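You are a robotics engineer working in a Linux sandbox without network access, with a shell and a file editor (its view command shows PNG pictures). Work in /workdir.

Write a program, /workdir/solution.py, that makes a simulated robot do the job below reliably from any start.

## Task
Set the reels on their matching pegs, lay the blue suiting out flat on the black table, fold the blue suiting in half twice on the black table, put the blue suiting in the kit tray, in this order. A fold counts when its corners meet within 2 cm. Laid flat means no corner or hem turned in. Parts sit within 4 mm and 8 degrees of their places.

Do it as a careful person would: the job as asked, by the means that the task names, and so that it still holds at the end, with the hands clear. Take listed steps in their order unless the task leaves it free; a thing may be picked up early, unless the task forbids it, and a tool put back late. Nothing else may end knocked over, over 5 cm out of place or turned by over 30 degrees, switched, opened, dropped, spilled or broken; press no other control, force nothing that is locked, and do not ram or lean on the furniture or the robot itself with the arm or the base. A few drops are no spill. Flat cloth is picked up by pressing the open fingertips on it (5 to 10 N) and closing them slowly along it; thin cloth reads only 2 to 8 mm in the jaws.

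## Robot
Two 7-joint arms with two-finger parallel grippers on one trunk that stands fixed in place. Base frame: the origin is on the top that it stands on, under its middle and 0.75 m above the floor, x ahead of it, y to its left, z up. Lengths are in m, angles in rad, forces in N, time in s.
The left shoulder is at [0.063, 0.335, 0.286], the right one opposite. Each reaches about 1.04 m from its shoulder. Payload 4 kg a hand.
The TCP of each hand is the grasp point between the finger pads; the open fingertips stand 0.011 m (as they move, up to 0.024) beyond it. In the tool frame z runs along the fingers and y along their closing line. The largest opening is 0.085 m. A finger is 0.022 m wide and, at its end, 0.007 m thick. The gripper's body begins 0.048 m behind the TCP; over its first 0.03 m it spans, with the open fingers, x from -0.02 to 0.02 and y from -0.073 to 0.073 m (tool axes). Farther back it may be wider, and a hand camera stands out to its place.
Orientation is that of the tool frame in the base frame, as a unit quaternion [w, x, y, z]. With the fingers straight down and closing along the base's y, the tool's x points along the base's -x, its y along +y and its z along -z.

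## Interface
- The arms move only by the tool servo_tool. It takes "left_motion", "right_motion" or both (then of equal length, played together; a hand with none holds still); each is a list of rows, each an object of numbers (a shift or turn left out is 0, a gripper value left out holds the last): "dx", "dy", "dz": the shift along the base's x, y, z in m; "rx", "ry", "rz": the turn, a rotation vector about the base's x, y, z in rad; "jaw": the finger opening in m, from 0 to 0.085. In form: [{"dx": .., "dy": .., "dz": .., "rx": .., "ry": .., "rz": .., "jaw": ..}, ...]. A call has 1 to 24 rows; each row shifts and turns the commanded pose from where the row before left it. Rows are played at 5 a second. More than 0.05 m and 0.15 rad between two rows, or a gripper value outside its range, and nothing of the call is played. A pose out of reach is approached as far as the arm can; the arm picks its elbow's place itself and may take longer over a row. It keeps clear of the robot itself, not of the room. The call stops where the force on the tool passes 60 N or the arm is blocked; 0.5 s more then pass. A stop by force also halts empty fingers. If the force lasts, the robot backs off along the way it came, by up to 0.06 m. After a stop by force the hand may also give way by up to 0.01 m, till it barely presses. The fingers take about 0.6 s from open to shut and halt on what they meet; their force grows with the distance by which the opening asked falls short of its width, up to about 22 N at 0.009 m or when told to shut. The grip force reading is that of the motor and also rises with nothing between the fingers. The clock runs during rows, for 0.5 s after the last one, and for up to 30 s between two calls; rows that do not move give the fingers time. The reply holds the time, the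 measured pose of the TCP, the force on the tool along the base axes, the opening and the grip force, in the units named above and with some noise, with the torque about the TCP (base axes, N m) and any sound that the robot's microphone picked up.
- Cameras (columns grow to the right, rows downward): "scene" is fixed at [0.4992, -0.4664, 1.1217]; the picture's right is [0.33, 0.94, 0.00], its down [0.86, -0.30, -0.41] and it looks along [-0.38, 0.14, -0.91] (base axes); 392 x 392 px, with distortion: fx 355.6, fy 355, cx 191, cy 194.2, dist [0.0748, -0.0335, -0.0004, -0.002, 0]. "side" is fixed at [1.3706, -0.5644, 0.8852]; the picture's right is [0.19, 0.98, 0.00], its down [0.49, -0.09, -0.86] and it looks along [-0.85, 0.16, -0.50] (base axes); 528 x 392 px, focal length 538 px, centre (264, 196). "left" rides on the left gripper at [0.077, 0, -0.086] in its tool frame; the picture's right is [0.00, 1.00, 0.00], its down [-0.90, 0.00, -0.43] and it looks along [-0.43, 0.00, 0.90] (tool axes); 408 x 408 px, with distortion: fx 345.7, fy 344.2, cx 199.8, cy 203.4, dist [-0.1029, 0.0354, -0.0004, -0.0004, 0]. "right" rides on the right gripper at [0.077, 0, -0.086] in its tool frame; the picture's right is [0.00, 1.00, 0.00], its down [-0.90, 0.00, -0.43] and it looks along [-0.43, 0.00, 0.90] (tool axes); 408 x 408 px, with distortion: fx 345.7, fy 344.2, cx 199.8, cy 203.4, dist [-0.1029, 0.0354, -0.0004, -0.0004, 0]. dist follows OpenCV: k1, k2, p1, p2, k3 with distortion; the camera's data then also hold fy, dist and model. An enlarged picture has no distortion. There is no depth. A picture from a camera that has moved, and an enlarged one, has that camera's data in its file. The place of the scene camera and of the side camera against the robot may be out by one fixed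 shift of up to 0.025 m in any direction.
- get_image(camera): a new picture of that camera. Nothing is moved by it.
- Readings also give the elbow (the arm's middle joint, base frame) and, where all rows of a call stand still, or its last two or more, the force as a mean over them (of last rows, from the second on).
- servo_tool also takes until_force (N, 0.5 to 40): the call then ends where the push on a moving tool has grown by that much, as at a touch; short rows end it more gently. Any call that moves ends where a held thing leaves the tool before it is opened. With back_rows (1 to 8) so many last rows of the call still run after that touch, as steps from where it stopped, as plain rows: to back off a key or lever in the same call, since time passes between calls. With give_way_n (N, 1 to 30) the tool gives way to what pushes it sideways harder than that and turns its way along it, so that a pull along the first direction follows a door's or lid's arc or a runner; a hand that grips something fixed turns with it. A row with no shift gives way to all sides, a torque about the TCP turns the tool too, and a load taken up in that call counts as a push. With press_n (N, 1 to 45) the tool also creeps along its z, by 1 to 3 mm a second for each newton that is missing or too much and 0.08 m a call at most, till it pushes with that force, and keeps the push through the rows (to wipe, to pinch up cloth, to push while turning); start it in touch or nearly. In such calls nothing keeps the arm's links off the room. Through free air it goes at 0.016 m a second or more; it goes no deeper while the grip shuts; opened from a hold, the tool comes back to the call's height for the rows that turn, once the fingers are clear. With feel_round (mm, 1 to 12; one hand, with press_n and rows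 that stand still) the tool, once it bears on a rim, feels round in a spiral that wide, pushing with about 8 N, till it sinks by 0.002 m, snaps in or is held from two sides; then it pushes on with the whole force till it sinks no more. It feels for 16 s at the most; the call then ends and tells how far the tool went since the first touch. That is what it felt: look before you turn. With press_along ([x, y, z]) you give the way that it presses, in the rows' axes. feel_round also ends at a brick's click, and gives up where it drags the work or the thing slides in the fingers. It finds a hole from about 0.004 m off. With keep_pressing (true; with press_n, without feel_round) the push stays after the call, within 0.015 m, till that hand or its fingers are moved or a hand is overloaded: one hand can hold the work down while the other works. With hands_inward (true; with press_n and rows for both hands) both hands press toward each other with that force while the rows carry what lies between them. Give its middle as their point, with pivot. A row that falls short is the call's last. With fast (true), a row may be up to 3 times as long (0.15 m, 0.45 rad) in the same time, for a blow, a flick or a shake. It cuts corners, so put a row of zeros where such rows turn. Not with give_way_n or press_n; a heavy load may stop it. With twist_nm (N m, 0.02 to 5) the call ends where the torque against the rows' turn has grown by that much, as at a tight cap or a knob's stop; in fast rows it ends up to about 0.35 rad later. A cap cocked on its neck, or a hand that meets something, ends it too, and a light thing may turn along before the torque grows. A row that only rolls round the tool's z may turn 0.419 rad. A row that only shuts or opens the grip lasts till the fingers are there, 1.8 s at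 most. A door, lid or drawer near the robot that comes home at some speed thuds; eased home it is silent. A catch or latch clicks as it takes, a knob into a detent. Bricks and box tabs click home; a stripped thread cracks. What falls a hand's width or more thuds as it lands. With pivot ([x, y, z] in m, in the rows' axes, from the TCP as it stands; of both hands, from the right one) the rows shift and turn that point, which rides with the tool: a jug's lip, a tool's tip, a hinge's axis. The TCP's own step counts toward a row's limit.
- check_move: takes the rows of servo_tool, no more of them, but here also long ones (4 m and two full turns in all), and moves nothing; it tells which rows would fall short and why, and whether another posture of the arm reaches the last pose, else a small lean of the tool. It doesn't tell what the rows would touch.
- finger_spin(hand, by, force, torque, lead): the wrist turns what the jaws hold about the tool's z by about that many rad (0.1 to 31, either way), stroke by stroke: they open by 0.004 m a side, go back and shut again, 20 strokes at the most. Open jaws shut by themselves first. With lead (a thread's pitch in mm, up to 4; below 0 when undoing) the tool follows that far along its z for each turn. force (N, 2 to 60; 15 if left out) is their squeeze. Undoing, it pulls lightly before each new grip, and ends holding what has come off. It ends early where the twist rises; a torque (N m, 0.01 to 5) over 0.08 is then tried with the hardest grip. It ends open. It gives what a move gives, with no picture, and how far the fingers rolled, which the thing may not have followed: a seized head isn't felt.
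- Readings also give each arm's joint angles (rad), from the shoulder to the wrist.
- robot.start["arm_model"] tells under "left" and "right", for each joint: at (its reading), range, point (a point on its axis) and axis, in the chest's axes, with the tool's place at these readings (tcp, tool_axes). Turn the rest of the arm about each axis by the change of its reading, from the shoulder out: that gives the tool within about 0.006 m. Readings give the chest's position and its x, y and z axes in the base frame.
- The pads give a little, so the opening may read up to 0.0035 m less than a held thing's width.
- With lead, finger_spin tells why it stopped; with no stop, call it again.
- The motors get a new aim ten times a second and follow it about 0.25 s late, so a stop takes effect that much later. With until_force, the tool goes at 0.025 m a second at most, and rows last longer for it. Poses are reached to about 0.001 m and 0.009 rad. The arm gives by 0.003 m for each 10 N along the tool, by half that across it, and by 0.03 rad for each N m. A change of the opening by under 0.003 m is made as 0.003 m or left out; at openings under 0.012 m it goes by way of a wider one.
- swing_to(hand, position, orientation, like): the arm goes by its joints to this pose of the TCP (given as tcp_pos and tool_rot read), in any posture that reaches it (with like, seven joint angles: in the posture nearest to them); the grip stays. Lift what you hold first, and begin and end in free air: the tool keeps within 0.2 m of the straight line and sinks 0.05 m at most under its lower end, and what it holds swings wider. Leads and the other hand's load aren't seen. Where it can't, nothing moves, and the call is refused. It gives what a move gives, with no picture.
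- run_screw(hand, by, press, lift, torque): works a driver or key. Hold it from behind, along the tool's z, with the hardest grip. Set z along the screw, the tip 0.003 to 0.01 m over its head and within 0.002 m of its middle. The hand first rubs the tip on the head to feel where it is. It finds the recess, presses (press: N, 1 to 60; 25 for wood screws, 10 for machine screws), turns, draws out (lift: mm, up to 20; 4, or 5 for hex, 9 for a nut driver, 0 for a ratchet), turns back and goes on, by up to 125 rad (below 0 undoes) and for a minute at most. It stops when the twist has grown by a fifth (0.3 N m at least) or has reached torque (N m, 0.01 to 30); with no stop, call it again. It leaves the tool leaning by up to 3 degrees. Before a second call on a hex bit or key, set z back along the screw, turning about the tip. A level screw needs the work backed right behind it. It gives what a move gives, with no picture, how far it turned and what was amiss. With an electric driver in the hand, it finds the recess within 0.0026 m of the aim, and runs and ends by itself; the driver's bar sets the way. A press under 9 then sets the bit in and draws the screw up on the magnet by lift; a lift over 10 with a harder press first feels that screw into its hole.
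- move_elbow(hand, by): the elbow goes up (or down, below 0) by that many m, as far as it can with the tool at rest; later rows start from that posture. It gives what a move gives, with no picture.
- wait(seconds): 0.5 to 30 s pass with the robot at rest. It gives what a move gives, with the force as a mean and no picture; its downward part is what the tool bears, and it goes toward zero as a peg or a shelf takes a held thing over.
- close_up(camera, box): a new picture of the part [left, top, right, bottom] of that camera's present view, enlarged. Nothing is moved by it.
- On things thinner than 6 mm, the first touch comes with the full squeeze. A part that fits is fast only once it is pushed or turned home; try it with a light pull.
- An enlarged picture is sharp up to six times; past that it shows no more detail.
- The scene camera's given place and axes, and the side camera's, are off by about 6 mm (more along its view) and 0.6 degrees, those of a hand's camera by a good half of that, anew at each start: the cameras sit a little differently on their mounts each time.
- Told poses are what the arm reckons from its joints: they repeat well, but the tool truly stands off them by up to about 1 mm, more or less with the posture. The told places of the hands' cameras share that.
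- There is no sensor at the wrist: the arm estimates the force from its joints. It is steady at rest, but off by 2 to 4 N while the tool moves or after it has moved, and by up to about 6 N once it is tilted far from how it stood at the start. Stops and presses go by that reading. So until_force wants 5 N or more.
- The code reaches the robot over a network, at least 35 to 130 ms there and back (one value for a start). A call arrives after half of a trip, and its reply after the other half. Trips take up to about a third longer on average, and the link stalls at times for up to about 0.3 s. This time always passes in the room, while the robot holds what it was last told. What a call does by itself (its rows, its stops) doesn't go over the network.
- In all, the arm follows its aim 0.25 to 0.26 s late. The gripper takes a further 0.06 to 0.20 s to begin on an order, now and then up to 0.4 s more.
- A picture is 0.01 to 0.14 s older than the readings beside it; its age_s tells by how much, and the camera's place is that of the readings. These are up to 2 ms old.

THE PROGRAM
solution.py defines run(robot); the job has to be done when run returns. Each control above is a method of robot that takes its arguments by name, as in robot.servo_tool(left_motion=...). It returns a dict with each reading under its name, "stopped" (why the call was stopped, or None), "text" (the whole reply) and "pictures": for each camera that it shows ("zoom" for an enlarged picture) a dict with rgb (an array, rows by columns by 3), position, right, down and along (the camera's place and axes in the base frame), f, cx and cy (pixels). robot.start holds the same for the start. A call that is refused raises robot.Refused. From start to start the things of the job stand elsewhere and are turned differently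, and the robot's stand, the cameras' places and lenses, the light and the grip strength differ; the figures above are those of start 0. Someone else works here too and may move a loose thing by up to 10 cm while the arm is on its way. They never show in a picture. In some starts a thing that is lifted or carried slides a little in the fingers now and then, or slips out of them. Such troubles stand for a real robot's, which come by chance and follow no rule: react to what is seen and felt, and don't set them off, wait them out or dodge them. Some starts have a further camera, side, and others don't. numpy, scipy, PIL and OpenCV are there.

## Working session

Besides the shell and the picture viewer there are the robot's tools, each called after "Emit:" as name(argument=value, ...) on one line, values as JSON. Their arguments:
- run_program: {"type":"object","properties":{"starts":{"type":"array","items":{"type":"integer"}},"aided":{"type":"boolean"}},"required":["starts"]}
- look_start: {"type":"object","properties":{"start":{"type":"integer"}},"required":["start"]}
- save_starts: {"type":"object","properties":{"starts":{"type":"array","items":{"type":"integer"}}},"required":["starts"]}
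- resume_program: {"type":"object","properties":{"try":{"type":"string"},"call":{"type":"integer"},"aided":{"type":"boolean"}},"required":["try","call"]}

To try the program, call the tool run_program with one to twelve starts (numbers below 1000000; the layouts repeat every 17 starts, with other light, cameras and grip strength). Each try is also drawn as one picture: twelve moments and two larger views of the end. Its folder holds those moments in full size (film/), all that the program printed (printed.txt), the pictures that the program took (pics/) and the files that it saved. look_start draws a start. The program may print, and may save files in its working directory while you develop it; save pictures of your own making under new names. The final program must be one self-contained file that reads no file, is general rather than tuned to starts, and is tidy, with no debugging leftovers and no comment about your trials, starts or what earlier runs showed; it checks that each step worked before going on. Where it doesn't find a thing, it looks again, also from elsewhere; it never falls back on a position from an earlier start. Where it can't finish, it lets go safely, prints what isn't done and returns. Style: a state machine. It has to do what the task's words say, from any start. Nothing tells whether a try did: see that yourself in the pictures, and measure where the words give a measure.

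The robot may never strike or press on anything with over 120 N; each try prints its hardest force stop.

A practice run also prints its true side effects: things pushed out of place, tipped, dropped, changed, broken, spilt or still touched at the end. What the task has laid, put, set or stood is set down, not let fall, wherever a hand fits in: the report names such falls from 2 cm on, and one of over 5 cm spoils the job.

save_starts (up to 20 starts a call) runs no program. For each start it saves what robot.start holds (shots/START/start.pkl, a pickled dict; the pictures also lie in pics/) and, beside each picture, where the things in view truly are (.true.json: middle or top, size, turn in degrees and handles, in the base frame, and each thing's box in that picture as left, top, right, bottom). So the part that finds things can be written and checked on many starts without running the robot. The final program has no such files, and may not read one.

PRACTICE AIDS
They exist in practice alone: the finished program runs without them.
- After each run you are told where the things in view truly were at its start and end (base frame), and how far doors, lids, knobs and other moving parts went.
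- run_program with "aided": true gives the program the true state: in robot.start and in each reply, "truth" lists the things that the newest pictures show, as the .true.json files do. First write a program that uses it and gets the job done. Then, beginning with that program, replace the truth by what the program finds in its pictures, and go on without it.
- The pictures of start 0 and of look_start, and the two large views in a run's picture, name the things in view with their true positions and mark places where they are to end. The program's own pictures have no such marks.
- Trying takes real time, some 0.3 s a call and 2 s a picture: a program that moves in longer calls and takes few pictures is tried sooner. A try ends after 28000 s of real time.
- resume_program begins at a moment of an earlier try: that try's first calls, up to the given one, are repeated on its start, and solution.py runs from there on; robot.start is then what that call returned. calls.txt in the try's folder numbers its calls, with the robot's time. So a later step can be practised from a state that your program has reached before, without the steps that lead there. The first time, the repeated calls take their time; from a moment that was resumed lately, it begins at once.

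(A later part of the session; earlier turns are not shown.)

```bash
cd /workdir; cat src/40_cloth_vision.py src/60_reels.py; cat dev/hook.py dev/x3.py dev/x20.py
```

```text
# ---------------------------------------------------------------- seeing the cloth

SPACING = 0.002  # between the points of an outline


def blueness(rgb):
    return (rgb[..., 2] - rgb[..., 0]) / (rgb[..., 2] + rgb[..., 0] + 16.0)


def cloth_mask(view):
    """The cloth's silhouette, or None. Colour ratios keep shadows out of it."""
    blue = blueness(blur(view.rgb, 0.9))
    smooth = blur(blue, 4)
    if view.seen.mean() < 0.1:
        return None
    ground, peak = np.percentile(smooth[view.seen], [35, 99])
    if peak - ground < 0.12:
        return None
    core = largest(opened((smooth > (ground + peak) / 2) & view.seen, 4))
    if core.sum() * view.step ** 2 < 0.004:
        return None
    around = grown(core, 25) & ~grown(core, 10) & view.seen
    ground = np.median(smooth[around]) if around.any() else ground
    level = ground + 0.45 * (np.percentile(blue[core], 60) - ground)
    mask = opened(closed((blue > level) & grown(core, 30) & view.seen, 3), 1)
    mask = ndimage.binary_fill_holes(largest(mask))
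    # Chalk on the table shines through the cloth: bridge the bites that it takes out of the edge.
    red = cv2.medianBlur(view.rgb[..., 0].astype(np.uint8), 7)
    backdrop = cv2.morphologyEx(red, cv2.MORPH_OPEN, np.ones((81, 81), np.uint8))
    chalk = opened((red > 1.6 * backdrop.astype(float) + 12) & (blur(blue, 2) < level), 3)
    patches, count = ndimage.label(grown(chalk, 14))
    for k in range(1, count + 1):
        patch = patches == k
        if (patch & mask).sum() > 100 and patch.sum() * view.step ** 2 < 0.014:
            hull = cv2.convexHull(cv2.findNonZero((patch & mask).astype(np.uint8)))
            mask = cv2.fillConvexPoly(mask.astype(np.uint8), hull, 1) > 0
    return ndimage.binary_fill_holes(mask)


class Cloth:
    """The cloth as seen from above: its outline (anticlockwise), and where that is hem or corner."""

    def __init__(self, view, mask):
        self.view, self.mask = view, mask
        self.area = mask.sum() * view.step ** 2
        self.centre = view.points(ndimage.center_of_mass(mask))
        self.cut_off = bool((mask & ~ndimage.binary_erosion(view.seen, iterations=4)).any())
        self.depth = (ndimage.distance_transform_edt(mask) - ndimage.distance_transform_edt(~mask)) * view.step
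        self.outline = self.trace()
        self.stripes = self.stripe_field()
        self.hem, self.corner, self.tips = self.read_outline()

    def trace(self):
        contours, _ = cv2.findContours(self.mask.astype(np.uint8), cv2.RETR_EXTERNAL, cv2.CHAIN_APPROX_NONE)
        line = self.view.points(max(contours, key=len)[:, 0, ::-1])
        line = ndimage.gaussian_filter1d(line, 1.5, axis=0, mode="wrap")
        if cv2.contourArea(line.astype(np.float32), oriented=True) < 0:
            line = line[::-1]
        line = np.vstack([line, line[:1]])
        run = np.r_[0, np.cumsum(np.linalg.norm(np.diff(line, axis=0), axis=1))]
        at = np.arange(0, run[-1], SPACING)
        return np.stack([np.interp(at, run, line[:, 0]), np.interp(at, run, line[:, 1])], 1)

    def stripe_field(self):
        """The stripes' direction as a complex number of twice its angle."""
        light = np.log(blur(self.view.rgb[..., :2].mean(-1), 0.8) + 8)
        gx, gy = np.gradient(light)
        square = -(gx + 1j * gy) ** 2 * (self.depth > 0.003)
        return (blur(square.real, 5) + 1j * blur(square.imag, 5)) / (blur(np.abs(square), 5) + 1e-9)

    def read_outline(self):
        """A hem runs along the stripes (+1) or straight across them (-1); two such meet squarely at a corner."""
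        z = self.outline @ [1, 1j]
        along = np.roll(z, -5) - np.roll(z, 5)
        along /= np.abs(along) + 1e-9
        inside = z + 0.008j * along
        stripes = self.view.sample(self.stripes, np.stack([inside.real, inside.imag], 1))
        match = stripes * np.conj(along) ** 2
        match = ndimage.uniform_filter1d(match.real, 5, mode="wrap") + 1j * ndimage.uniform_filter1d(match.imag, 5, mode="wrap")
        skew = np.abs(np.angle(match ** 2)) / 4
        hem = ramp(skew, deg(20), deg(9)) * ramp(np.abs(match), 0.3, 0.6) * np.sign(match.real)
        arms = ndimage.uniform_filter1d(hem, 17, mode="wrap")
        turn = np.angle((np.roll(z, -22) - np.roll(z, -6)) / (np.roll(z, 6) - np.roll(z, 22)))
        corner = np.sqrt(np.maximum(-np.roll(arms, 14) * np.roll(arms, -14), 0)) * ramp(np.abs(turn - math.pi / 2), deg(40), deg(15))
        bend = np.angle((np.roll(z, -10) - z) / (z - np.roll(z, 10)))
        tips = np.flatnonzero((bend == ndimage.maximum_filter1d(bend, 21, mode="wrap")) & (bend > deg(28)))
        return hem, ndimage.maximum_filter1d(corner, 7, mode="wrap"), tips

    def arc(self, i, j):
        """Indices of the outline from i on to j."""
        n = len(self.outline)
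        return np.arange(i, i + (j - i) % n + 1) % n

    def inset(self, points):
        return self.view.sample(self.depth, points)

    def edge_line(self, a, b, first, last, reach):
        """(normal, offset) of the outline where it runs within reach of a-b, from first to last along it."""
        along = unit(b - a)
        s, off = (self.outline - a) @ along, (self.outline - a) @ left_of(along)
        near = (s > first) & (s < last) & (np.abs(off) < reach)
        if near.sum() >= 10:
            vx, vy, px, py = cv2.fitLine((self.outline[near] * 1000).astype(np.float32), cv2.DIST_L1, 0, 0.01, 0.01).ravel()
            a, along = np.array([px, py]) / 1000.0, np.array([vx, vy], float)
        return left_of(along), left_of(along) @ a

    def quad(self):
        """Four corners, anticlockwise, where straight lines laid on the four sides meet."""
        corners = cv2.boxPoints(cv2.minAreaRect((self.outline * 1000).astype(np.float32))) / 1000.0
        corners = corners[np.argsort([bearing(c - corners.mean(0)) for c in corners])].astype(float)
        for reach in (0.03, 0.012, 0.006):
            lines = [self.edge_line(a, b, 0.015, np.linalg.norm(b - a) - 0.015, reach) for a, b in zip(corners, np.roll(corners, -1, 0))]
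            corners = np.array([crossing(m, n) for m, n in zip(lines[-1:] + lines[:-1], lines)])
        return corners

    def dents(self, least):
        """Places on the quad's rim that the cloth falls short of, the worst first. A blunt corner counts for more."""
        corners = self.quad()
        rim = rim_of(corners)
        depth = -self.inset(rim)
        for k, corner in enumerate(corners):
            reach = self.outline @ unit(corner - self.centre)
            tip = self.outline[reach > reach.max() - 0.01]
            depth[k * len(rim) // 4] += 0.4 * max(np.ptp(tip @ left_of(unit(corner - self.centre))) - 0.026, 0)
        worst = np.flatnonzero((depth == ndimage.maximum_filter1d(depth, 17, mode="wrap")) & (depth > least))
        return list(rim[worst[np.argsort(-depth[worst])]])

    def sharp_corners(self):
        """The quad's corners, placed by the hems right beside them."""
        quad = self.quad()
        return np.array([crossing(*(self.edge_line(c, quad[(k + side) % 4], 0.008, 0.045, 0.014) for side in (-1, 1))) for k, c in enumerate(quad)])


def crossing(line, other):
    return np.linalg.lstsq([line[0], other[0]], [line[1], other[1]], rcond=None)[0]


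def table_edge(view, valid, axis, low, high):
    """Where, between low and high along x (axis 0) or y (1), the dark table ends; or None."""
    light = np.log(blur(view.rgb, 1.0) + 12)
    change = np.linalg.norm(np.gradient(light, axis=axis), axis=-1) * valid
    strength = np.percentile(change, 80, axis=1 - axis)
    ticks = view.origin[axis] + np.arange(len(strength)) * view.step
    strength[(ticks < low) | (ticks > high)] = 0
    return ticks[np.argmax(strength)] if strength.max() > 0.07 else None


def hem_corner(picture, guess, side, droop):
    """The front corner on one side (+1 is left) of the cloth, near a guess; or None. Its y is read
    behind the length that droops."""
    view = TopView(picture, guess, 0.1)
    blue = ndimage.grey_closing(blueness(blur(view.rgb, 0.7)), 5)
    if view.seen.mean() < 0.2:
        return None
    ground, peak = np.percentile(blue[view.seen], [20, 95])
    mask = largest(opened((blue > (ground + peak) / 2) & view.seen, 2))
    if peak - ground < 0.12 or mask.sum() < 250:
        return None
    out, aside = view.x[mask], view.y[mask] * side
    tip = np.argmax(out + aside)
    beside, behind = np.abs(aside - aside[tip] + 0.012) < 0.006, np.abs(out - out[tip] + 0.012 + droop) < 0.006
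    if not (beside.any() and behind.any()):
        return None
    corner = np.array([out[beside].max(), side * aside[behind].max()])
    return corner if abs(corner[1] - guess[1]) < 0.035 else None


def sides_of(corners):
    return np.linalg.norm(np.roll(corners, -1, 0) - corners, axis=1)


def rim_of(corners):
    return np.concatenate([np.linspace(a, b, 40, endpoint=False) for a, b in zip(corners, np.roll(corners, -1, 0))])


def shape_faults(cloth, corners):
    """How far the silhouette strays from four straight sides, and how far those are from square."""
    missing = -cloth.inset(rim_of(corners)).min()
    outside = max(((a - cloth.outline) @ left_of(unit(b - a))).max() for a, b in zip(corners, np.roll(corners, -1, 0)))
    diagonals = np.linalg.norm(corners[:2] - corners[2:], axis=1)
    return missing, outside, abs(diagonals[0] - diagonals[1])



# ---------------------------------------------------------------- the reels

REEL_GRIP = REEL_HEIGHT + 0.002  # the TCP stands this high over the foot of a reel that it holds
PEG_TIP = 0.04
REEL_HOLDS = [(180, 0), (210, 0), (210, -10), (240, -12), (150, 0), (210, -18), (120, 0), (90, 0)]  # yaw and tilt, degrees


def clearance(way, things):
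    """How near a broken line comes to any of some places."""
    line = np.concatenate([np.linspace(a[:2], b[:2], 30) for a, b in zip(way, way[1:])])
    return min((np.linalg.norm(line - t, axis=1).min() for t in things), default=1.0)


class ReelStates:
    """The left hand sets the reels on their pegs."""

    def locate_tray(self):
        rig = self.rig
        scene = rig.picture("scene")
        tray = find_tray(scene, [0.15, 0.0], 1.0) if self.lately("locate_tray") == 1 else None
        for y in (0.0, -0.15, 0.15):
            if tray is None:
                rig.travel({"left": rig.camera_pose([0.22, y], 0.55, deg(20))}, height=0.2, strict=False)
                tray = find_tray(rig.picture("left"), [0.22, y], 0.7)
        if tray is None:
            raise Trouble("the tray doesn't show")
        self.tray = tray
        return self.survey_tray

    def survey_tray(self):
        """Looks at the tray from three sides, which also tells how the camera sits on the hand."""
        rig, pictures = self.rig, []
        self.fallback = self.locate_tray
        yaws = sorted(map(deg, (30, 120, 210)), key=lambda yaw: abs(yaw - rig.pose("left")[3]))
        for yaw, z in zip(yaws, (0.31, 0.27, 0.23)):
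            rig.travel({"left": pose(self.tray.centre, z, yaw, 0.22)}, height=0.14, jaw=0.085, strict=False)
            pictures.append(rig.picture("left"))
        self.survey = survey = TraySurvey(pictures, self.tray.centre)
        rig.mount["left"] = rig.mount["left"] + survey.mount
        self.discs = survey.disc_tints if self.discs is None else self.discs
        self.tray, self.reels = survey.tray, survey.match(self.discs)
        self.fallback, self.reels_set = self.survey_tray, len(self.reels) == PEG_COUNT and not self.loose_reels()
        if len(self.reels) < PEG_COUNT:
            return self.stand_reel_up
        return self.after_reels if self.reels_set else self.take_reel

    def loose_reels(self):
        return [k for k, place in self.reels.items() if np.linalg.norm(place - self.tray.pegs[k]) > 0.004]

    def carry_way(self, k):
        """Where reel k goes: in at its peg from the side of the open floor, or aside if that peg is taken."""
        others = [place for j, place in self.reels.items() if j != k]
        peg = self.tray.pegs[k]
        way = [self.reels[k], peg - 0.045 * self.tray.out, peg]
        if clearance([peg, peg], others) < 0.03:
            way = [self.reels[k], self.free_spot(others)]
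        return way, clearance(way, others) > 2 * REEL_RADIUS + 0.005

    def free_spot(self, others):
        spots = [self.tray.place(a, b) for a in (-0.03, 0.02, -0.08) for b in (0.0, -0.055, 0.055)]
        return max(spots, key=lambda s: min(clearance([s, s], others), 0.09))

    def take_reel(self):
        rig = self.rig
        k = max(self.loose_reels(), key=lambda k: (len(self.carry_way(k)[0]), self.carry_way(k)[1], self.tray.local(self.reels[k])[0]))
        way, low = self.carry_way(k)
        floor = self.tray.floor_at(way[0])
        others = [place for j, place in self.reels.items() if j != k] + list(self.tray.pegs)
        for yaw, tilt in np.radians(REEL_HOLDS):
            fingers = [way[0] + 0.03 * left_of(heading(yaw)) * side for side in (-1, 1)]
            poses = [pose(way[0], z, yaw, tilt) for z in (0.13, floor + REEL_GRIP)] + [pose(way[-1], z, yaw, tilt) for z in (0.12, REEL_GRIP)]
            if min(clearance([f, f], [o for o in others if np.linalg.norm(o - way[0]) > 0.02]) for f in fingers) > 0.024 and rig.reaches({"left": poses}, 0.05):
                break
        else:
            raise Trouble("no hold reaches both the reel and its peg")
        rig.travel({"left": poses[0]}, height=0.13, jaw=0.052)
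        seen = find_reels(rig.picture("left"), way[0], 0.06, floor + REEL_HEIGHT)
        if not seen or np.linalg.norm(seen[0] - way[0]) > 0.005:
            raise Trouble("the reel isn't where it was")
        self.reels[k] = seen[0]
        grip = pose(seen[0], floor + REEL_GRIP, yaw, tilt)
        rig.move({"left": [grip + [0, 0, 0.035, 0, 0, 0]]})
        if rig.move({"left": [grip]}, until_force=10):
            raise Trouble("the fingers met something on the way down to the reel")
        rig.trim("left", grip)
        rig.play({"left": [{"jaw": 0.04}, {"jaw": 0.02}]})
        if abs(rig.gap("left") - 2 * REEL_RADIUS) > 0.006:
            raise Trouble("the jaws didn't shut on the reel")
        at = rig.pose("left")
        foot = np.r_[seen[0], floor] - at[:3]
        foot[:2] -= (foot[:2] @ left_of(heading(yaw))) * left_of(heading(yaw))  # the jaws centre it
        self.held = (k, grip, tool_axes(at).T @ foot, low)
        return self.set_reel

    def set_reel(self):
        rig = self.rig
        k, grip, foot, low = self.held
        way = self.carry_way(k)[0]

        def with_foot_at(xy, z, turned):
            return np.r_[np.r_[xy, z] - tool_axes(turned) @ foot, turned[3:]]

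        height = (PEG_TIP if low else REEL_TOP) + 0.008
        rig.move({"left": [with_foot_at(p, height, grip) for p in way]}, step=0.025)
        picture = rig.picture("left")
        at = rig.pose("left")
        top = at[:3] + tool_axes(at) @ foot + [0, 0, REEL_HEIGHT]
        seen = [s for s in find_reels(picture, top, 0.05, top[2], contrast=0.2) if np.linalg.norm(s - top[:2]) < 0.0045]
        if not seen and self.lately("put_reel_back") < 3:
            raise Trouble("the reel has slid in the fingers")
        aim, across = way[-1], left_of(heading(at[3]))
        disc = fit_circle(picture, aim, DISC_RADIUS, TRAY_FLOOR, 0.003)
        say('in hand', k, [r3((s - top[:2]) * 1000, 1) for s in seen], 'disc', None if disc is None else r3((disc - way[-1]) * 1000, 1), 'gap', rig.gap('left'), 't', rig.now['time'])
        if seen and disc is not None:
            aim = (aim + disc) / 2 + across * (((disc - aim) / 2 - seen[0] + top[:2]) @ across)
        rig.trim("left", with_foot_at(aim, height, at))
        seat = with_foot_at(aim, TRAY_FLOOR + 0.001, at)
        rig.move({"left": [seat]}, step=0.01, until_force=6)
        if rig.pose("left")[2] - seat[2] > 0.015:
            rig.shift(["left"], [0, 0, 0.002])
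            rig.play({"left": [{}]}, press_n=8, press_along=[0, 0, -1], feel_round=5)
            say('  felt', rig.now['text'][:300])
            rig.move({"left": [np.r_[rig.pose("left")[:2], seat[2:]]]}, step=0.01, until_force=8)
        if rig.pose("left")[2] - seat[2] > 0.015:
            raise Trouble("the reel didn't go onto its peg")
        self.leave_reel()
        self.reels[k] = way[-1]
        return self.take_reel if self.loose_reels() else self.survey_tray

    def leave_reel(self):
        self.rig.play({"left": [{"jaw": 0.044}, {"dz": 0.03}, {"dz": 0.04}]})
        self.held = None

    def put_reel_back(self):
        rig, grip = self.rig, self.held[1]
        self.history.append("put_reel_back")
        if rig.gap("left") > 0.028:
            rig.travel({"left": grip + [0, 0, 0.035, 0, 0, 0]}, height=0.13, step=0.025, strict=False)
            rig.move({"left": [grip]}, step=0.01, until_force=6, strict=False)
        self.leave_reel()

    def stand_reel_up(self):
        raise Trouble("a reel is missing")


# ---- dev hook
import pickle, time as _time
LOG, PICS, TRUTH, LENIENT = [], [], {}, False
def r3(v, n=3): return np.round(np.asarray(v, float), n).tolist()
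def say(*a):
    LOG.append(' '.join(str(x) for x in a))
    open('log.txt', 'w').write('\n'.join(LOG) + '\n')
def dump(): pickle.dump(PICS, open('log.pkl', 'wb'))
_init, _call = Rig.__init__, Rig.call
def init(self, robot):
    if 'arm_model' not in robot.start:
        robot.start.update({k: v for k, v in robot.wait(seconds=0.5).items() if k != 'pictures'})
        robot.start['arm_model'] = {'left': {'point': [[0.06, 0.33, -0.1283], [0.0627, 0.3347, 0.0]]}, 'right': {'point': [[0.06, -0.33, -0.1283], [0.0569, -0.3344, 0.0]]}}
        robot.start['pictures'] = {}
    self.ncalls = 0
    for t in robot.start.get('truth') or []: TRUTH[t['name'] + ('_top' if 'top' in t else '')] = t
    _init(self, robot)
def call(self, tool, **kw):
    self.ncalls += 1
    r = _call(self, tool, **kw)
    for t in r.get('truth') or []: TRUTH[t['name'] + ('_top' if 'top' in t else '')] = t
    if tool in ('get_image', 'close_up'):
        PICS.append(dict(cam=kw['camera'], pic=r['pictures'][kw['camera'] if tool == 'get_image' else 'zoom'], truth=r.get('truth'), tag=getattr(self, 'tag', ''), n=self.ncalls,
                         tcp={h: (self.now[h + '_tcp_pos'], self.now[h + '_tool_rot'], self.now[h + '_finger_gap']) for h in HANDS}))
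    return r
Rig.__init__, Rig.call = init, call
def note(kind, **kw):
    if kind == 'cloth':
        c = kw['cloth']; t = TRUTH.get('blue suiting', {})
        say('look %d' % (len(PICS) - 1), 'open', t.get('lies_open'), 'top', t.get('top_z'), np.round(np.array(t.get('own_corners', [])) * 1000).astype(int).tolist())
        PICS[-1]['cloth'] = dict(outline=c.outline, hem=c.hem, corner=c.corner, tips=c.tips, centre=c.centre)
    else:
        PICS[-1].update(kw)
def truth(tag, quad=None):
    t = TRUTH.get('blue suiting')
    if not t: return
    C = np.array(t['own_corners']) * 1000
    d = np.linalg.norm(C[:, None] - C[None], axis=-1)
    extra = ''
    if tag == 'flat':
        m = C[:, :2].mean(0); truth.order = [int(np.argmin(np.linalg.norm(C[:, :2] - q * 1000, axis=1))) for q in quad]
        extra = 'seen-true %s' % np.round(quad * 1000 - C[truth.order, :2]).astype(int).tolist()
    C = C[getattr(truth, 'order', [0, 1, 2, 3])]
    if tag in ('strip', 'laid', 'hang', 'left'): extra = 'R %s L %s' % ((C[1] - C[0]).round().astype(int).tolist(), (C[2] - C[3]).round().astype(int).tolist())
    if d.max() < 90: extra = 'rel %s max %d' % ((C - C.mean(0)).round().astype(int).tolist(), d.max())
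    say('   T', tag, C.round().astype(int).tolist(), 'open', t.get('lies_open'), 'top', t.get('top_z'), extra)
def study(job):
    """extra looks at the open corner of a packet"""
    rig = job.rig
    if job.cloth is None: return
    c = squared_up(job.cloth.quad())
    yaw = rig.pose('right')[3]
    try:
        rig.tag = 'study'
        rig.close_up('right', [*c[1], 0.004], 0.16)
        rig.travel({'right': pose(c[1] + [0.05, -0.03], 0.15, deg(160), 0.0)}, height=0.15, strict=False)
        rig.close_up('right', [*c[1], 0.004], 0.12)
    except Trouble as t: say('study', t)
    rig.tag = ''
def run(robot):
    global TIME_LIMIT
    TIME_LIMIT = 760
    job = Job(robot)
    try: job.run()
    finally:
        say(dict(Counter(job.history)), job.rig.now['time'])
        dump()
def run(robot):
    job = Job(robot); rig = job.rig; job.table.fronts = [0.3796] * 3; job.cloth_at = np.array([0.22, -0.58]); job.tray = Tray([0.22, -0.07], deg(90))
    job.history = ['spread']; job.shares = [0.85]; job.reels_set = True; job.fallback = job.judge_spread
    global TIME_LIMIT
    TIME_LIMIT = rig.now['time'] + 150
    job.double_over = None
    try: job.run()
    finally: dump()
```

```bash
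cd /workdir; cat dev/f2.py; ls; ls runs 2>/dev/null | tail -30
```

```text
# usage: f2.py runs : offsets of the lower pair (C1-C0) and held pair (C2-C3) through fold 2, and the transfer
import sys,glob,re
import numpy as np
for run in sys.argv[1:]:
  for r in sorted(glob.glob('/workdir/runs/'+run+'*')):
    T=open(r+'/log.txt').read().split('\n')
    for i,l in enumerate(T):
        if l.startswith('  packet') and not any(m.startswith('  in tray') for m in T[i-2:i]):
            j=max(k for k in range(i) if T[k].startswith('   T strip'))
            j0=max(k for k in range(j) if T[k].startswith('   T strip'))
            o=r[-3:]+' '
            def C(m): return np.array(eval(m[m.index('[['):m.index(']]')+2]))
            c=C(T[j0]); d0,d1=c[1]-c[0],c[2]-c[3]; o+='f1 (%d,%d)(%d,%d) '%(d0[1],-d0[0],d1[1],-d1[0])
            for m in T[j:i]:
                if m.startswith('   T') and m.split()[1] in ('strip','gripped','hang','back','look','packet'):
                    c=C(m); a=c[1]-c[0]; b=c[2]-c[3]; t=m.split()[1]
                    o+='%s(%d,%d%s)'%(t[:2],a[0],a[1],',%d'%a[2] if t in('hang','back') else '')
                    if t in('gripped','packet'): o+='(%d,%d)'%(b[0],b[1])
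                    if t=='packet': u=(c[2]+c[3]-c[0]-c[1])/2; o+=' up(%d,%d) max %s top %s'%(u[0],u[1],m.split()[-1],m.split('top')[1].split()[0])
                    o+=' '
            tr=[m for m in T[i:] if m.startswith('   T left')][:1]
            if tr: o+='| tray %s top %s'%(tr[0].split()[-1],tr[0].split('top')[1].split()[0])
            print(o)
__pycache__
dev
pics
runs
shots
solution.py
src
src_bak_054
src_bak_055
src_bak_059
src_bak_062
start0
view
055_start521
056_start514
057_start514
058_start514
059_start539
059_start540
059_start541
059_start542
059_start543
059_start544
059_start545
059_start546
059_start547
059_start548
059_start549
059_start550
060_start546
061_start546
062_start551
062_start552
062_start553
062_start554
062_start555
062_start556
062_start557
062_start558
062_start559
062_start560
062_start561
062_start562
```

```bash
cd /workdir; python3 dev/f2.py 055 059 062; cat runs/062_start556/log.txt | sed -n '/FLAT/,$p' | cut -c1-230
```

```text
510 f1 (-6,4)(-21,5) st(-6,5) gr(-5,5)(-22,6) ha(-63,54,-11) ba(13,59,-34) lo(12,60) pa(31,64)(-99,76) up(-70,17) max 0.02 top 0.02 
511 f1 (-1,4)(-10,-2) st(-3,6) gr(-3,6)(-8,-3) ha(-23,3,-3) ba(-1,-1,-2) lo(-1,-1) pa(-1,-2)(-8,-1) up(0,5) max 8 top 0.012 | tray 11 top 0.018
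513 f1 (-1,-1)(-4,4) st(-3,0) gr(-3,0)(-4,3) ha(-6,-1,-4) ba(2,-2,-2) lo(2,-2) pa(3,-2)(-5,3) up(3,6) max 9 top 0.012 | tray 11 top 0.017
515 f1 (2,1)(2,9) st(2,2) gr(2,2)(0,10) ha(-10,4,-2) ba(0,2,-1) lo(-1,2) pa(0,1)(-2,9) up(1,6) max 11 top 0.013 | tray 10 top 0.018
516 f1 (11,0)(5,7) st(9,2) gr(9,3)(4,9) ha(-22,0,7) ba(-12,-1,-3) lo(-12,-1) pa(-12,-2)(-2,7) up(4,8) max 16 top 0.017 | tray 12 top 0.02
517 f1 (11,-1)(4,5) st(11,0) gr(11,0)(3,3) ha(-16,-10,12) ba(-13,-7,6) lo(-13,-7) pa(-13,-9)(0,1) up(0,1) max 16 top 0.013 
519 f1 (2,1)(-3,-2) st(-1,4) gr(0,4)(-1,-1) ha(-13,2,0) ba(-2,0,-3) lo(-1,-1) pa(-1,-1)(-7,-3) up(-1,5) max 7 top 0.011 | tray 10 top 0.017
520 f1 (5,-4)(2,1) st(5,-3) gr(5,-3)(20,-7) ha(-11,-6,7) ba(-7,-6,-1) lo(-7,-6) pa(-7,-5)(5,-6) up(1,13) max 19 top 0.013 | tray 19 top 0.018
521 f1 (7,-2)(-2,4) st(6,-1) gr(6,0)(-1,4) ha(-18,2,0) ba(-4,-1,-1) lo(-4,-1) pa(-4,0)(-4,3) up(3,9) max 11 top 0.012 | tray 10 top 0.017
539 f1 (-6,0)(-6,-3) st(-6,0) gr(-5,1)(-5,-2) ha(-29,-4,-3) ba(3,-1,-4) lo(2,-1) pa(3,0)(-6,-3) up(0,-5) max 9 top 0.012 | tray 13 top 0.017
540 f1 (4,-2)(5,-3) st(3,-1) gr(4,-1)(24,-11) ha(-11,-7,9) ba(-8,-7,-1) lo(-8,-7) pa(-8,-8)(6,-10) up(-3,4) max 17 top 0.015 | tray 18 top 0.016
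542 f1 (-5,1)(-1,2) st(-5,1) gr(-5,1)(-1,3) ha(-11,2,-5) ba(2,-1,-1) lo(2,-1) pa(3,-1)(-3,3) up(1,-1) max 5 top 0.014 | tray 7 top 0.016
545 f1 (1,0)(-1,-6) st(0,0) gr(-1,1)(0,-6) ha(-25,-3,-1) ba(-1,-1,-1) lo(-1,-1) pa(-2,-2)(-4,-4) up(-1,-3) max 7 top 0.01 | tray 10 top 0.016
547 f1 (-8,3)(-4,-1) st(-8,2) gr(-7,2)(-3,1) ha(-18,-4,-5) ba(2,-2,-1) lo(2,-2) pa(2,-2)(-4,1) up(2,0) max 5 top 0.011 | tray 7 top 0.017
548 f1 (-5,6)(-10,-1) st(-6,7) gr(-6,7)(-9,-1) ha(-8,10,-7) ba(5,2,-1) lo(5,2) pa(5,2)(-9,0) up(0,0) max 9 top 0.012 | tray 13 top 0.018
549 f1 (-2,1)(-6,-3) st(-2,2) gr(-3,3)(-6,-2) ha(-8,3,-2) ba(1,1,-3) lo(0,1) pa(-1,0)(-9,-4) up(-2,-10) max 14 top 0.014 | tray 14 top 0.018
551 f1 (-2,2)(-1,8) st(-3,3) gr(-2,3)(-1,8) ha(-12,3,-3) ba(1,1,-1) lo(2,1) ba(1,1,-1) lo(2,1) pa(1,0)(-4,7) up(0,2) max 8 top 0.012 | tray 7 top 0.016
552 f1 (-3,7)(0,4) st(-2,6) gr(0,7)(0,-1) ha(-37,-19,6) ba(-11,-10,-1) lo(-11,-10) pa(-10,-10)(-2,0) up(-3,-1) max 14 top 0.013 | tray 16 top 0.033
553 f1 (3,3)(2,11) st(4,4) gr(5,3)(3,13) ha(-39,1,2) ba(-4,-4,-1) lo(-4,-4) pa(-5,-3)(0,12) up(5,8) max 18 top 0.017 | tray 13 top 0.018
554 f1 (1,10)(-1,1) st(1,11) gr(1,11)(2,-3) ha(-26,10,0) ba(-3,1,-4) lo(-3,1) pa(-3,1)(-4,-3) up(0,3) max 6 top 0.009 | tray 7 top 0.015
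555 f1 (-2,5)(-3,4) st(-3,7) gr(-3,7)(-1,7) ha(-11,7,-5) ba(2,3,-1) lo(2,3) pa(2,3)(-3,6) up(0,0) max 6 top 0.02 | tray 7 top 0.024
556 f1 (6,3)(5,2) st(6,3) gr(6,3)(6,1) ha(-18,-12,14) ba(-15,-10,1) lo(-15,-10) pa(-14,-12)(3,1) up(0,0) max 18 top 0.015 | tray 37 top 0.027
558 f1 (-1,9)(-7,11) st(-2,10) gr(-1,10)(-6,12) ha(-9,13,-2) ba(1,10,-1) lo(1,10) pa(1,9)(-9,12) up(0,3) max 15 top 0.027 | tray 18 top 0.028
559 f1 (0,3)(-7,3) st(0,2) gr(1,3)(1,1) ha(-24,-6,8) ba(-11,-11,-1) lo(-11,-11) pa(-11,-12)(-2,2) up(0,0) max 16 top 0.017 | tray 54 top 0.035
560 f1 (1,-1)(-1,5) st(1,0) gr(2,-1)(-1,5) ha(-5,3,-1) ba(1,1,-1) lo(0,1) pa(0,0)(-4,5) up(0,3) max 6 top 0.012 | tray 9 top 0.023
561 f1 (0,4)(2,3) st(-1,5) gr(0,5)(0,4) ha(-12,-8,6) ba(-7,-11,0) lo(-7,-11) pa(-8,-11)(0,4) up(-2,0) max 13 top 0.018 | tray 15 top 0.028
562 f1 (-1,4)(-6,-2) st(-2,5) gr(-1,6)(-4,-1) ha(-16,4,-1) ba(-3,2,-1) lo(-3,3) pa(-3,3)(-5,-2) up(-1,0) max 5 top 0.009 | tray 7 top 0.016
  FLAT
  untwist right False [0.12, -0.51, 0.99, 1.68, 0.22, 1.52, 0.78] [-1.46, -0.11, 0.09, 1.66, -0.29, 1.56, 1.46] [-0.0, -0.0, -0.0, -0.006, -0.003, -0.002]
   T flat [[62, -769, 0], [355, -749, 0], [351, -465, 0], [58, -473, 2]] open 0.99 top 0.007 seen-true [[1, 4], [-4, -4], [0, -1], [2, 1]]
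  edge [0.3757, 0.3762, 0.3768] 180.1
  felt True 0.3793 seen 0.3762 [1.2, 1.3, 0.1] 188.9
   T pushed [[112, -725, 0], [398, -708, -12], [397, -421, -9], [105, -433, 2]] open 0.98 top 0.007 
  hem {'left': [399.0, -418.0], 'right': [396.0, -715.0]}
   T open [[112, -725, 0], [398, -708, -12], [397, -421, -9], [105, -433, 2]] open 0.98 top 0.007 
   T gripped [[114, -724, 0], [402, -708, 3], [400, -421, 7], [108, -431, 2]] open 0.96 top 0.008 
  gaps [0.0015, 0.0015] [[0.4, 2.6, -2.3], [-1.3, 1.3, -0.1]] 215.0
   T hang [[381, -714, 11], [427, -707, 300], [423, -422, 304], [361, -431, 18]] open 0.16 top 0.304 R [46, 7, 289] L [62, 9, 286]
   T back [[396, -715, -11], [250, -708, 145], [246, -422, 149], [393, -423, -9]] open 0.58 top 0.149 
  hem {'left': [395.0, -419.0], 'right': [392.0, -715.0]}
   T look [[396, -715, -12], [335, -708, 55], [329, -421, 57], [393, -423, -9]] open 0.56 top 0.057 
   T back [[379, -714, 0], [251, -708, 144], [247, -421, 148], [373, -422, 0]] open 0.54 top 0.148 
  hem {'left': [374.0, -417.0], 'right': [375.0, -716.0]}
   T look [[379, -714, 0], [334, -708, 55], [328, -421, 57], [373, -422, 0]] open 0.54 top 0.057 
   T laid [[382, -716, 0], [376, -710, 19], [367, -419, 23], [373, -422, 0]] open 0.51 top 0.023 R [-6, 6, 19] L [-6, 3, 23]
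  aside 0.0 240.8 [[1.1, 3.0, -1.0], [-1.0, 1.7, 0.7]]
   T left [[382, -716, 0], [379, -710, 1], [371, -417, 0], [373, -422, 0]] open 0.51 top 0.012 R [-3, 6, 1] L [-2, 5, 0]
look 26 open 0.51 top 0.012 [[382, -716, 0], [379, -710, 1], [371, -417, 0], [373, -422, 0]]
   T strip [[382, -716, 0], [379, -710, 1], [371, -417, 0], [373, -422, 0]] open 0.51 top 0.012 R [-3, 6, 1] L [-2, 5, 0]
  strip [0.14, 0.298, 0.148, 0.301] [0.004, 0.003, 0.002] 0.493
look 27 open 0.51 top 0.013 [[59, -609, 0], [65, -606, 1], [360, -589, 0], [356, -591, 0]]
   T strip [[59, -609, 0], [65, -606, 1], [360, -589, 0], [356, -591, 0]] open 0.51 top 0.013 R [6, 3, 1] L [4, 2, 0]
  strip [0.3, 0.145, 0.295, 0.146] [0.007, 0.006, 0.003] 0.484
   T pushed [[105, -576, 0], [111, -573, 1], [401, -564, -10], [393, -566, -12]] open 0.51 top 0.013 
  hem {'left': [400.0, -417.0], 'right': [400.0, -568.0]}
   T open [[105, -576, 0], [111, -573, 1], [401, -564, -10], [393, -566, -12]] open 0.51 top 0.013 
   T gripped [[107, -576, 0], [113, -573, 1], [406, -564, 5], [400, -565, 3]] open 0.5 top 0.013 
  gaps [0.0015, 0.002] [[-1.0, 3.7, -0.9], [0.4, -0.5, 4.0]] 296.8
   T hang [[451, -558, 7], [433, -570, 21], [430, -563, 301], [427, -564, 298]] open 0.09 top 0.303 R [-18, -12, 14] L [3, 1, 3]
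   T back [[381, -568, 0], [366, -578, 1], [255, -564, 147], [252, -565, 143]] open 0.27 top 0.149 
  hem {'left': [380.0, -427.0], 'right': [378.0, -578.0]}
   T look [[381, -568, 0], [366, -578, 1], [336, -564, 57], [334, -564, 53]] open 0.28 top 0.059 rel [[27, 0, -28], [12, -10, -27], [-18, 4, 29], [-20, 4, 25]] max 72
   T laid [[389, -565, 0], [375, -577, 0], [377, -573, 20], [374, -574, 17]] open 0.27 top 0.023 rel [[10, 7, -9], [-4, -5, -9], [-2, -1, 11], [-5, -2, 8]] max 24
  aside -0.008 312.7 [[-1.2, 0.7, -2.0], [-0.4, 3.9, 0.7]]
   T left [[389, -565, 1], [375, -577, 0], [384, -570, 1], [381, -571, 1]] open 0.27 top 0.015 rel [[7, 6, 0], [-7, -6, -1], [2, 1, 0], [-1, 0, 0]] max 18
look 32 open 0.27 top 0.015 [[389, -565, 1], [375, -577, 0], [384, -570, 1], [381, -571, 1]]
  draw in [-0.03, -0.021]
look 33 open 0.27 top 0.015 [[360, -584, 1], [346, -596, 0], [355, -589, 1], [352, -590, 1]]
   T packet [[360, -584, 1], [346, -596, 0], [355, -589, 1], [352, -590, 1]] open 0.27 top 0.015 rel [[7, 6, 0], [-7, -6, -1], [2, 1, 0], [-1, 0, 0]] max 18
  packet [0.154, 0.149, 0.15, 0.144] [0.008, 0.002, 0.006] 0.253 t 337.6
   T pushed [[400, -586, 0], [385, -597, 0], [395, -590, 0], [392, -591, 0]] open 0.27 top 0.015 rel [[7, 5, 0], [-8, -6, 0], [2, 1, 0], [-1, 0, 0]] max 18
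  hem {'right': [396.0, -597.0]}
   T open [[400, -586, 0], [385, -597, 0], [395, -590, 1], [392, -591, 0]] open 0.27 top 0.015 rel [[7, 5, 0], [-8, -6, 0], [2, 1, 1], [-1, 0, 0]] max 18
   T gripped [[402, -585, -1], [387, -596, 0], [397, -589, 0], [394, -590, -1]] open 0.26 top 0.014 rel [[7, 5, 0], [-8, -6, 0], [2, 1, 0], [-1, 0, 0]] max 18
  gaps [0.0024] [[-1.6, -0.3, 7.4]] 383.3
   T hang [[319, -572, 220], [326, -542, 179], [303, -587, 220], [304, -586, 216]] open 0.1 top 0.229 rel [[6, 0, 11], [13, 30, -30], [-10, -15, 11], [-9, -14, 7]] max 65
   T carried [[187, -45, 173], [183, -12, 130], [173, -63, 173], [173, -63, 169]] open 0.1 top 0.182 rel [[8, 1, 12], [4, 34, -31], [-6, -17, 12], [-6, -17, 8]] max 67
   T laid [[313, -33, 13], [277, -27, 6], [306, -40, 10], [305, -40, 6]] open 0.24 top 0.028 rel [[13, 2, 4], [-23, 8, -3], [6, -5, 1], [5, -5, -3]] max 37
  force [-0.3, -0.4, 0.2]
   T left [[315, -30, 5], [278, -27, 5], [306, -40, 6], [305, -40, 5]] open 0.24 top 0.027 rel [[14, 4, 0], [-23, 7, 0], [5, -6, 1], [4, -6, 0]] max 37
  untwist right True [0.81, 1.06, -0.22, 0.83, 0.07, 2.05, -2.06] [-1.07, 0.21, -0.27, 1.83, 0.06, 1.12, -0.79] [-0.0, -0.0, -0.001, -0.003, -0.004, 0.001]
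   T tray [[315, -30, 5], [278, -27, 5], [306, -40, 6], [305, -40, 5]] open 0.24 top 0.027 rel [[14, 4, 0], [-23, 7, 0], [5, -6, 1], [4, -6, 0]] max 37
  in tray [[0.045, -0.076], [0.033, 0.08], [-0.106, 0.05], [-0.095, -0.089]] [-0.008, -0.002]
   T packet [[315, -30, 5], [278, -27, 5], [306, -40, 6], [305, -40, 5]] open 0.24 top 0.027 rel [[14, 4, 0], [-23, 7, 0], [5, -6, 1], [4, -6, 0]] max 37
  packet [0.157, 0.142, 0.14, 0.141] [0.011, 0.003, 0.015] 0.236 t 419.6
   T tray [[315, -30, 5], [278, -27, 5], [306, -40, 6], [305, -40, 5]] open 0.24 top 0.027 rel [[14, 4, 0], [-23, 7, 0], [5, -6, 1], [4, -6, 0]] max 37
  in tray [[0.046, -0.077], [0.033, 0.079], [-0.104, 0.051], [-0.095, -0.091]] [-0.009, -0.003]
   T packet [[315, -30, 5], [278, -27, 5], [306, -40, 6], [305, -40, 5]] open 0.24 top 0.027 rel [[14, 4, 0], [-23, 7, 0], [5, -6, 1], [4, -6, 0]] max 37
  packet [0.157, 0.14, 0.142, 0.142] [0.011, 0.003, 0.016] 0.238 t 419.6
   T tray [[315, -30, 5], [278, -27, 5], [306, -40, 6], [305, -40, 5]] open 0.24 top 0.027 rel [[14, 4, 0], [-23, 7, 0], [5, -6, 1], [4, -6, 0]] max 37
  in tray [[0.046, -0.075], [0.033, 0.084], [-0.105, 0.05], [-0.096, -0.087]] [-0.007, -0.002]
   T packet [[315, -30, 5], [278, -27, 5], [306, -40, 6], [305, -40, 5]] open 0.24 top 0.027 rel [[14, 4, 0], [-23, 7, 0], [5, -6, 1], [4, -6, 0]] max 37
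  packet [0.16, 0.142, 0.138, 0.143] [0.013, 0.005, 0.018] 0.238 t 419.6
look 41 open 0.24 top 0.027 [[315, -30, 5], [278, -27, 5], [306, -40, 6], [305, -40, 5]]
   T tray [[315, -30, 5], [278, -27, 5], [306, -40, 6], [305, -40, 5]] open 0.24 top 0.027 rel [[14, 4, 0], [-23, 7, 0], [5, -6, 1], [4, -6, 0]] max 37
  in tray [[0.05, -0.072], [0.038, 0.082], [-0.099, 0.053], [-0.09, -0.084]] [-0.004, -0.007]
   T packet [[315, -30, 5], [278, -27, 5], [306, -40, 6], [305, -40, 5]] open 0.24 top 0.027 rel [[14, 4, 0], [-23, 7, 0], [5, -6, 1], [4, -6, 0]] max 37
  packet [0.155, 0.14, 0.137, 0.14] [0.011, 0.003, 0.015] 0.231 t 431.5
{'locate_tray': 1, 'survey_tray': 5, 'take_reel': 4, 'set_reel': 4, 'judge_spread': 3, 'pull_open': 1, 'spread': 1, 'draw_back': 1, 'gauge_camera': 1, 'feel_edge': 1, 'push_out': 2, 'take_hem': 2, 'double_over': 2, 'judge_strip': 
```

```bash
cd /workdir; for r in runs/055* runs/059* runs/062*; do awk -v n=$r '/^  packet/{p=1} p&&/T gripped/{g=$0} p&&/gaps/{print n, $2, substr(g,13,75); p=0; getline; print "        hang max", $NF}' $r/log.txt | paste - - ; done | cut -c6-200; cat dev/points.py
```

```text
055_start511 [0.0024]  [[401, -576, 0], [399, -578, -6], [396, -573, 1], [404, -571, 1]] open 0.2	        hang max 15
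055_start513 [0.0027]  [[403, -578, -2], [404, -579, -10], [403, -571, 3], [409, -574, 1]] open 0	        hang max 17
055_start515 [0.0029]  [[403, -561, -3], [402, -560, -7], [403, -551, 3], [404, -559, -3]] open 0	        hang max 28
055_start516 [0.0027]  [[404, -565, 2], [392, -567, -4], [401, -554, 7], [403, -561, 7]] open 0.2	        hang max 51
055_start519 [0.003]  [[399, -578, 1], [395, -578, -8], [394, -575, 1], [401, -572, 1]] open 0.2	        hang max 13
055_start520 [0.0028]  [[401, -576, -3], [394, -581, -6], [402, -570, 10], [395, -563, 1]] open 0	        hang max 53
055_start521 [0.0024]  [[401, -575, -3], [397, -575, -4], [399, -565, 3], [403, -567, 0]] open 0.	        hang max 19
059_start539 [0.0024]  [[399, -557, 0], [401, -558, -4], [396, -564, 2], [403, -562, 0]] open 0.2	        hang max 33
059_start540 [0.0023]  [[405, -561, -14], [398, -567, -19], [404, -572, -3], [394, -559, -10]] op	        hang max 42
059_start542 [0.0027]  [[400, -567, -1], [402, -568, -3], [400, -566, 0], [404, -569, -1]] open 0	        hang max 31
059_start545 [0.0028]  [[402, -556, -3], [400, -558, -5], [398, -562, -1], [401, -557, -3]] open 	        hang max 31
059_start547 [0.0025]  [[397, -555, -2], [396, -557, -8], [398, -556, 3], [401, -557, -3]] open 0	        hang max 13
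059_start548 [0.0023]  [[399, -559, 0], [404, -558, -1], [397, -559, 2], [406, -558, 1]] open 0.2	        hang max 48
059_start549 [0.0023]  [[402, -554, 0], [401, -554, -5], [395, -565, 4], [403, -562, -1]] open 0.	        hang max 27
062_start551 [0.0028]  [[397, -552, -2], [399, -552, -2], [397, -547, 0], [401, -553, -2]] open 0	        hang max 20
062_start552 [0.0023]  [[403, -586, 0], [392, -596, -1], [394, -594, 0], [395, -593, 0]] open 0.2	        hang max 16
062_start553 [0.0024]  [[401, -565, -7], [396, -568, -9], [405, -555, 3], [405, -566, -2]] open 0	        hang max 42
062_start554 [0.0022]  [[401, -591, 0], [393, -588, -11], [397, -589, 1], [402, -586, 1]] open 0.	        hang max 49
062_start555 [0.0024]  [[399, -563, -4], [400, -560, -7], [399, -559, 3], [402, -564, -5]] open 0	        hang max 11
062_start556 [0.0024]  [[402, -585, -1], [387, -596, 0], [397, -589, 0], [394, -590, -1]] open 0.	        hang max 65
062_start558 [0.0026]  [[398, -569, -1], [398, -559, -4], [393, -555, 4], [403, -566, -1]] open 0	        hang max 16
062_start559 [0.0024]  [[402, -567, -1], [392, -579, -1], [395, -571, 0], [397, -573, -1]] open 0	        hang max 30
062_start560 [0.0025]  [[404, -560, -8], [405, -560, -10], [403, -557, -2], [407, -560, -2]] open	        hang max 20
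062_start561 [0.002]  [[399, -586, 1], [392, -597, 0], [394, -590, 2], [394, -593, 1]] open 0.27	        hang max 35
062_start562 [0.0024]  [[401, -589, -7], [398, -587, -8], [397, -588, 0], [400, -586, -6]] open 0	        hang max 35
# usage: points.py run pattern : call numbers of the looks that precede lines matching pattern
import sys,glob,pickle,re
for r in sorted(glob.glob('/workdir/runs/%s*'%sys.argv[1])):
    L=pickle.load(open(r+'/log.pkl','rb')); calls=[l.split() for l in open(r+'/calls.txt')]
    k=None; out=[]
    for l in open(r+'/log.txt'):
        if l.startswith('look'): k=int(l.split()[1])
        if re.search(sys.argv[2],l): n=L[k]['n']; out.append((k,n,calls[n-1][1],calls[n-1][3]))
    if out: print(r.split('/')[-1],out)
```

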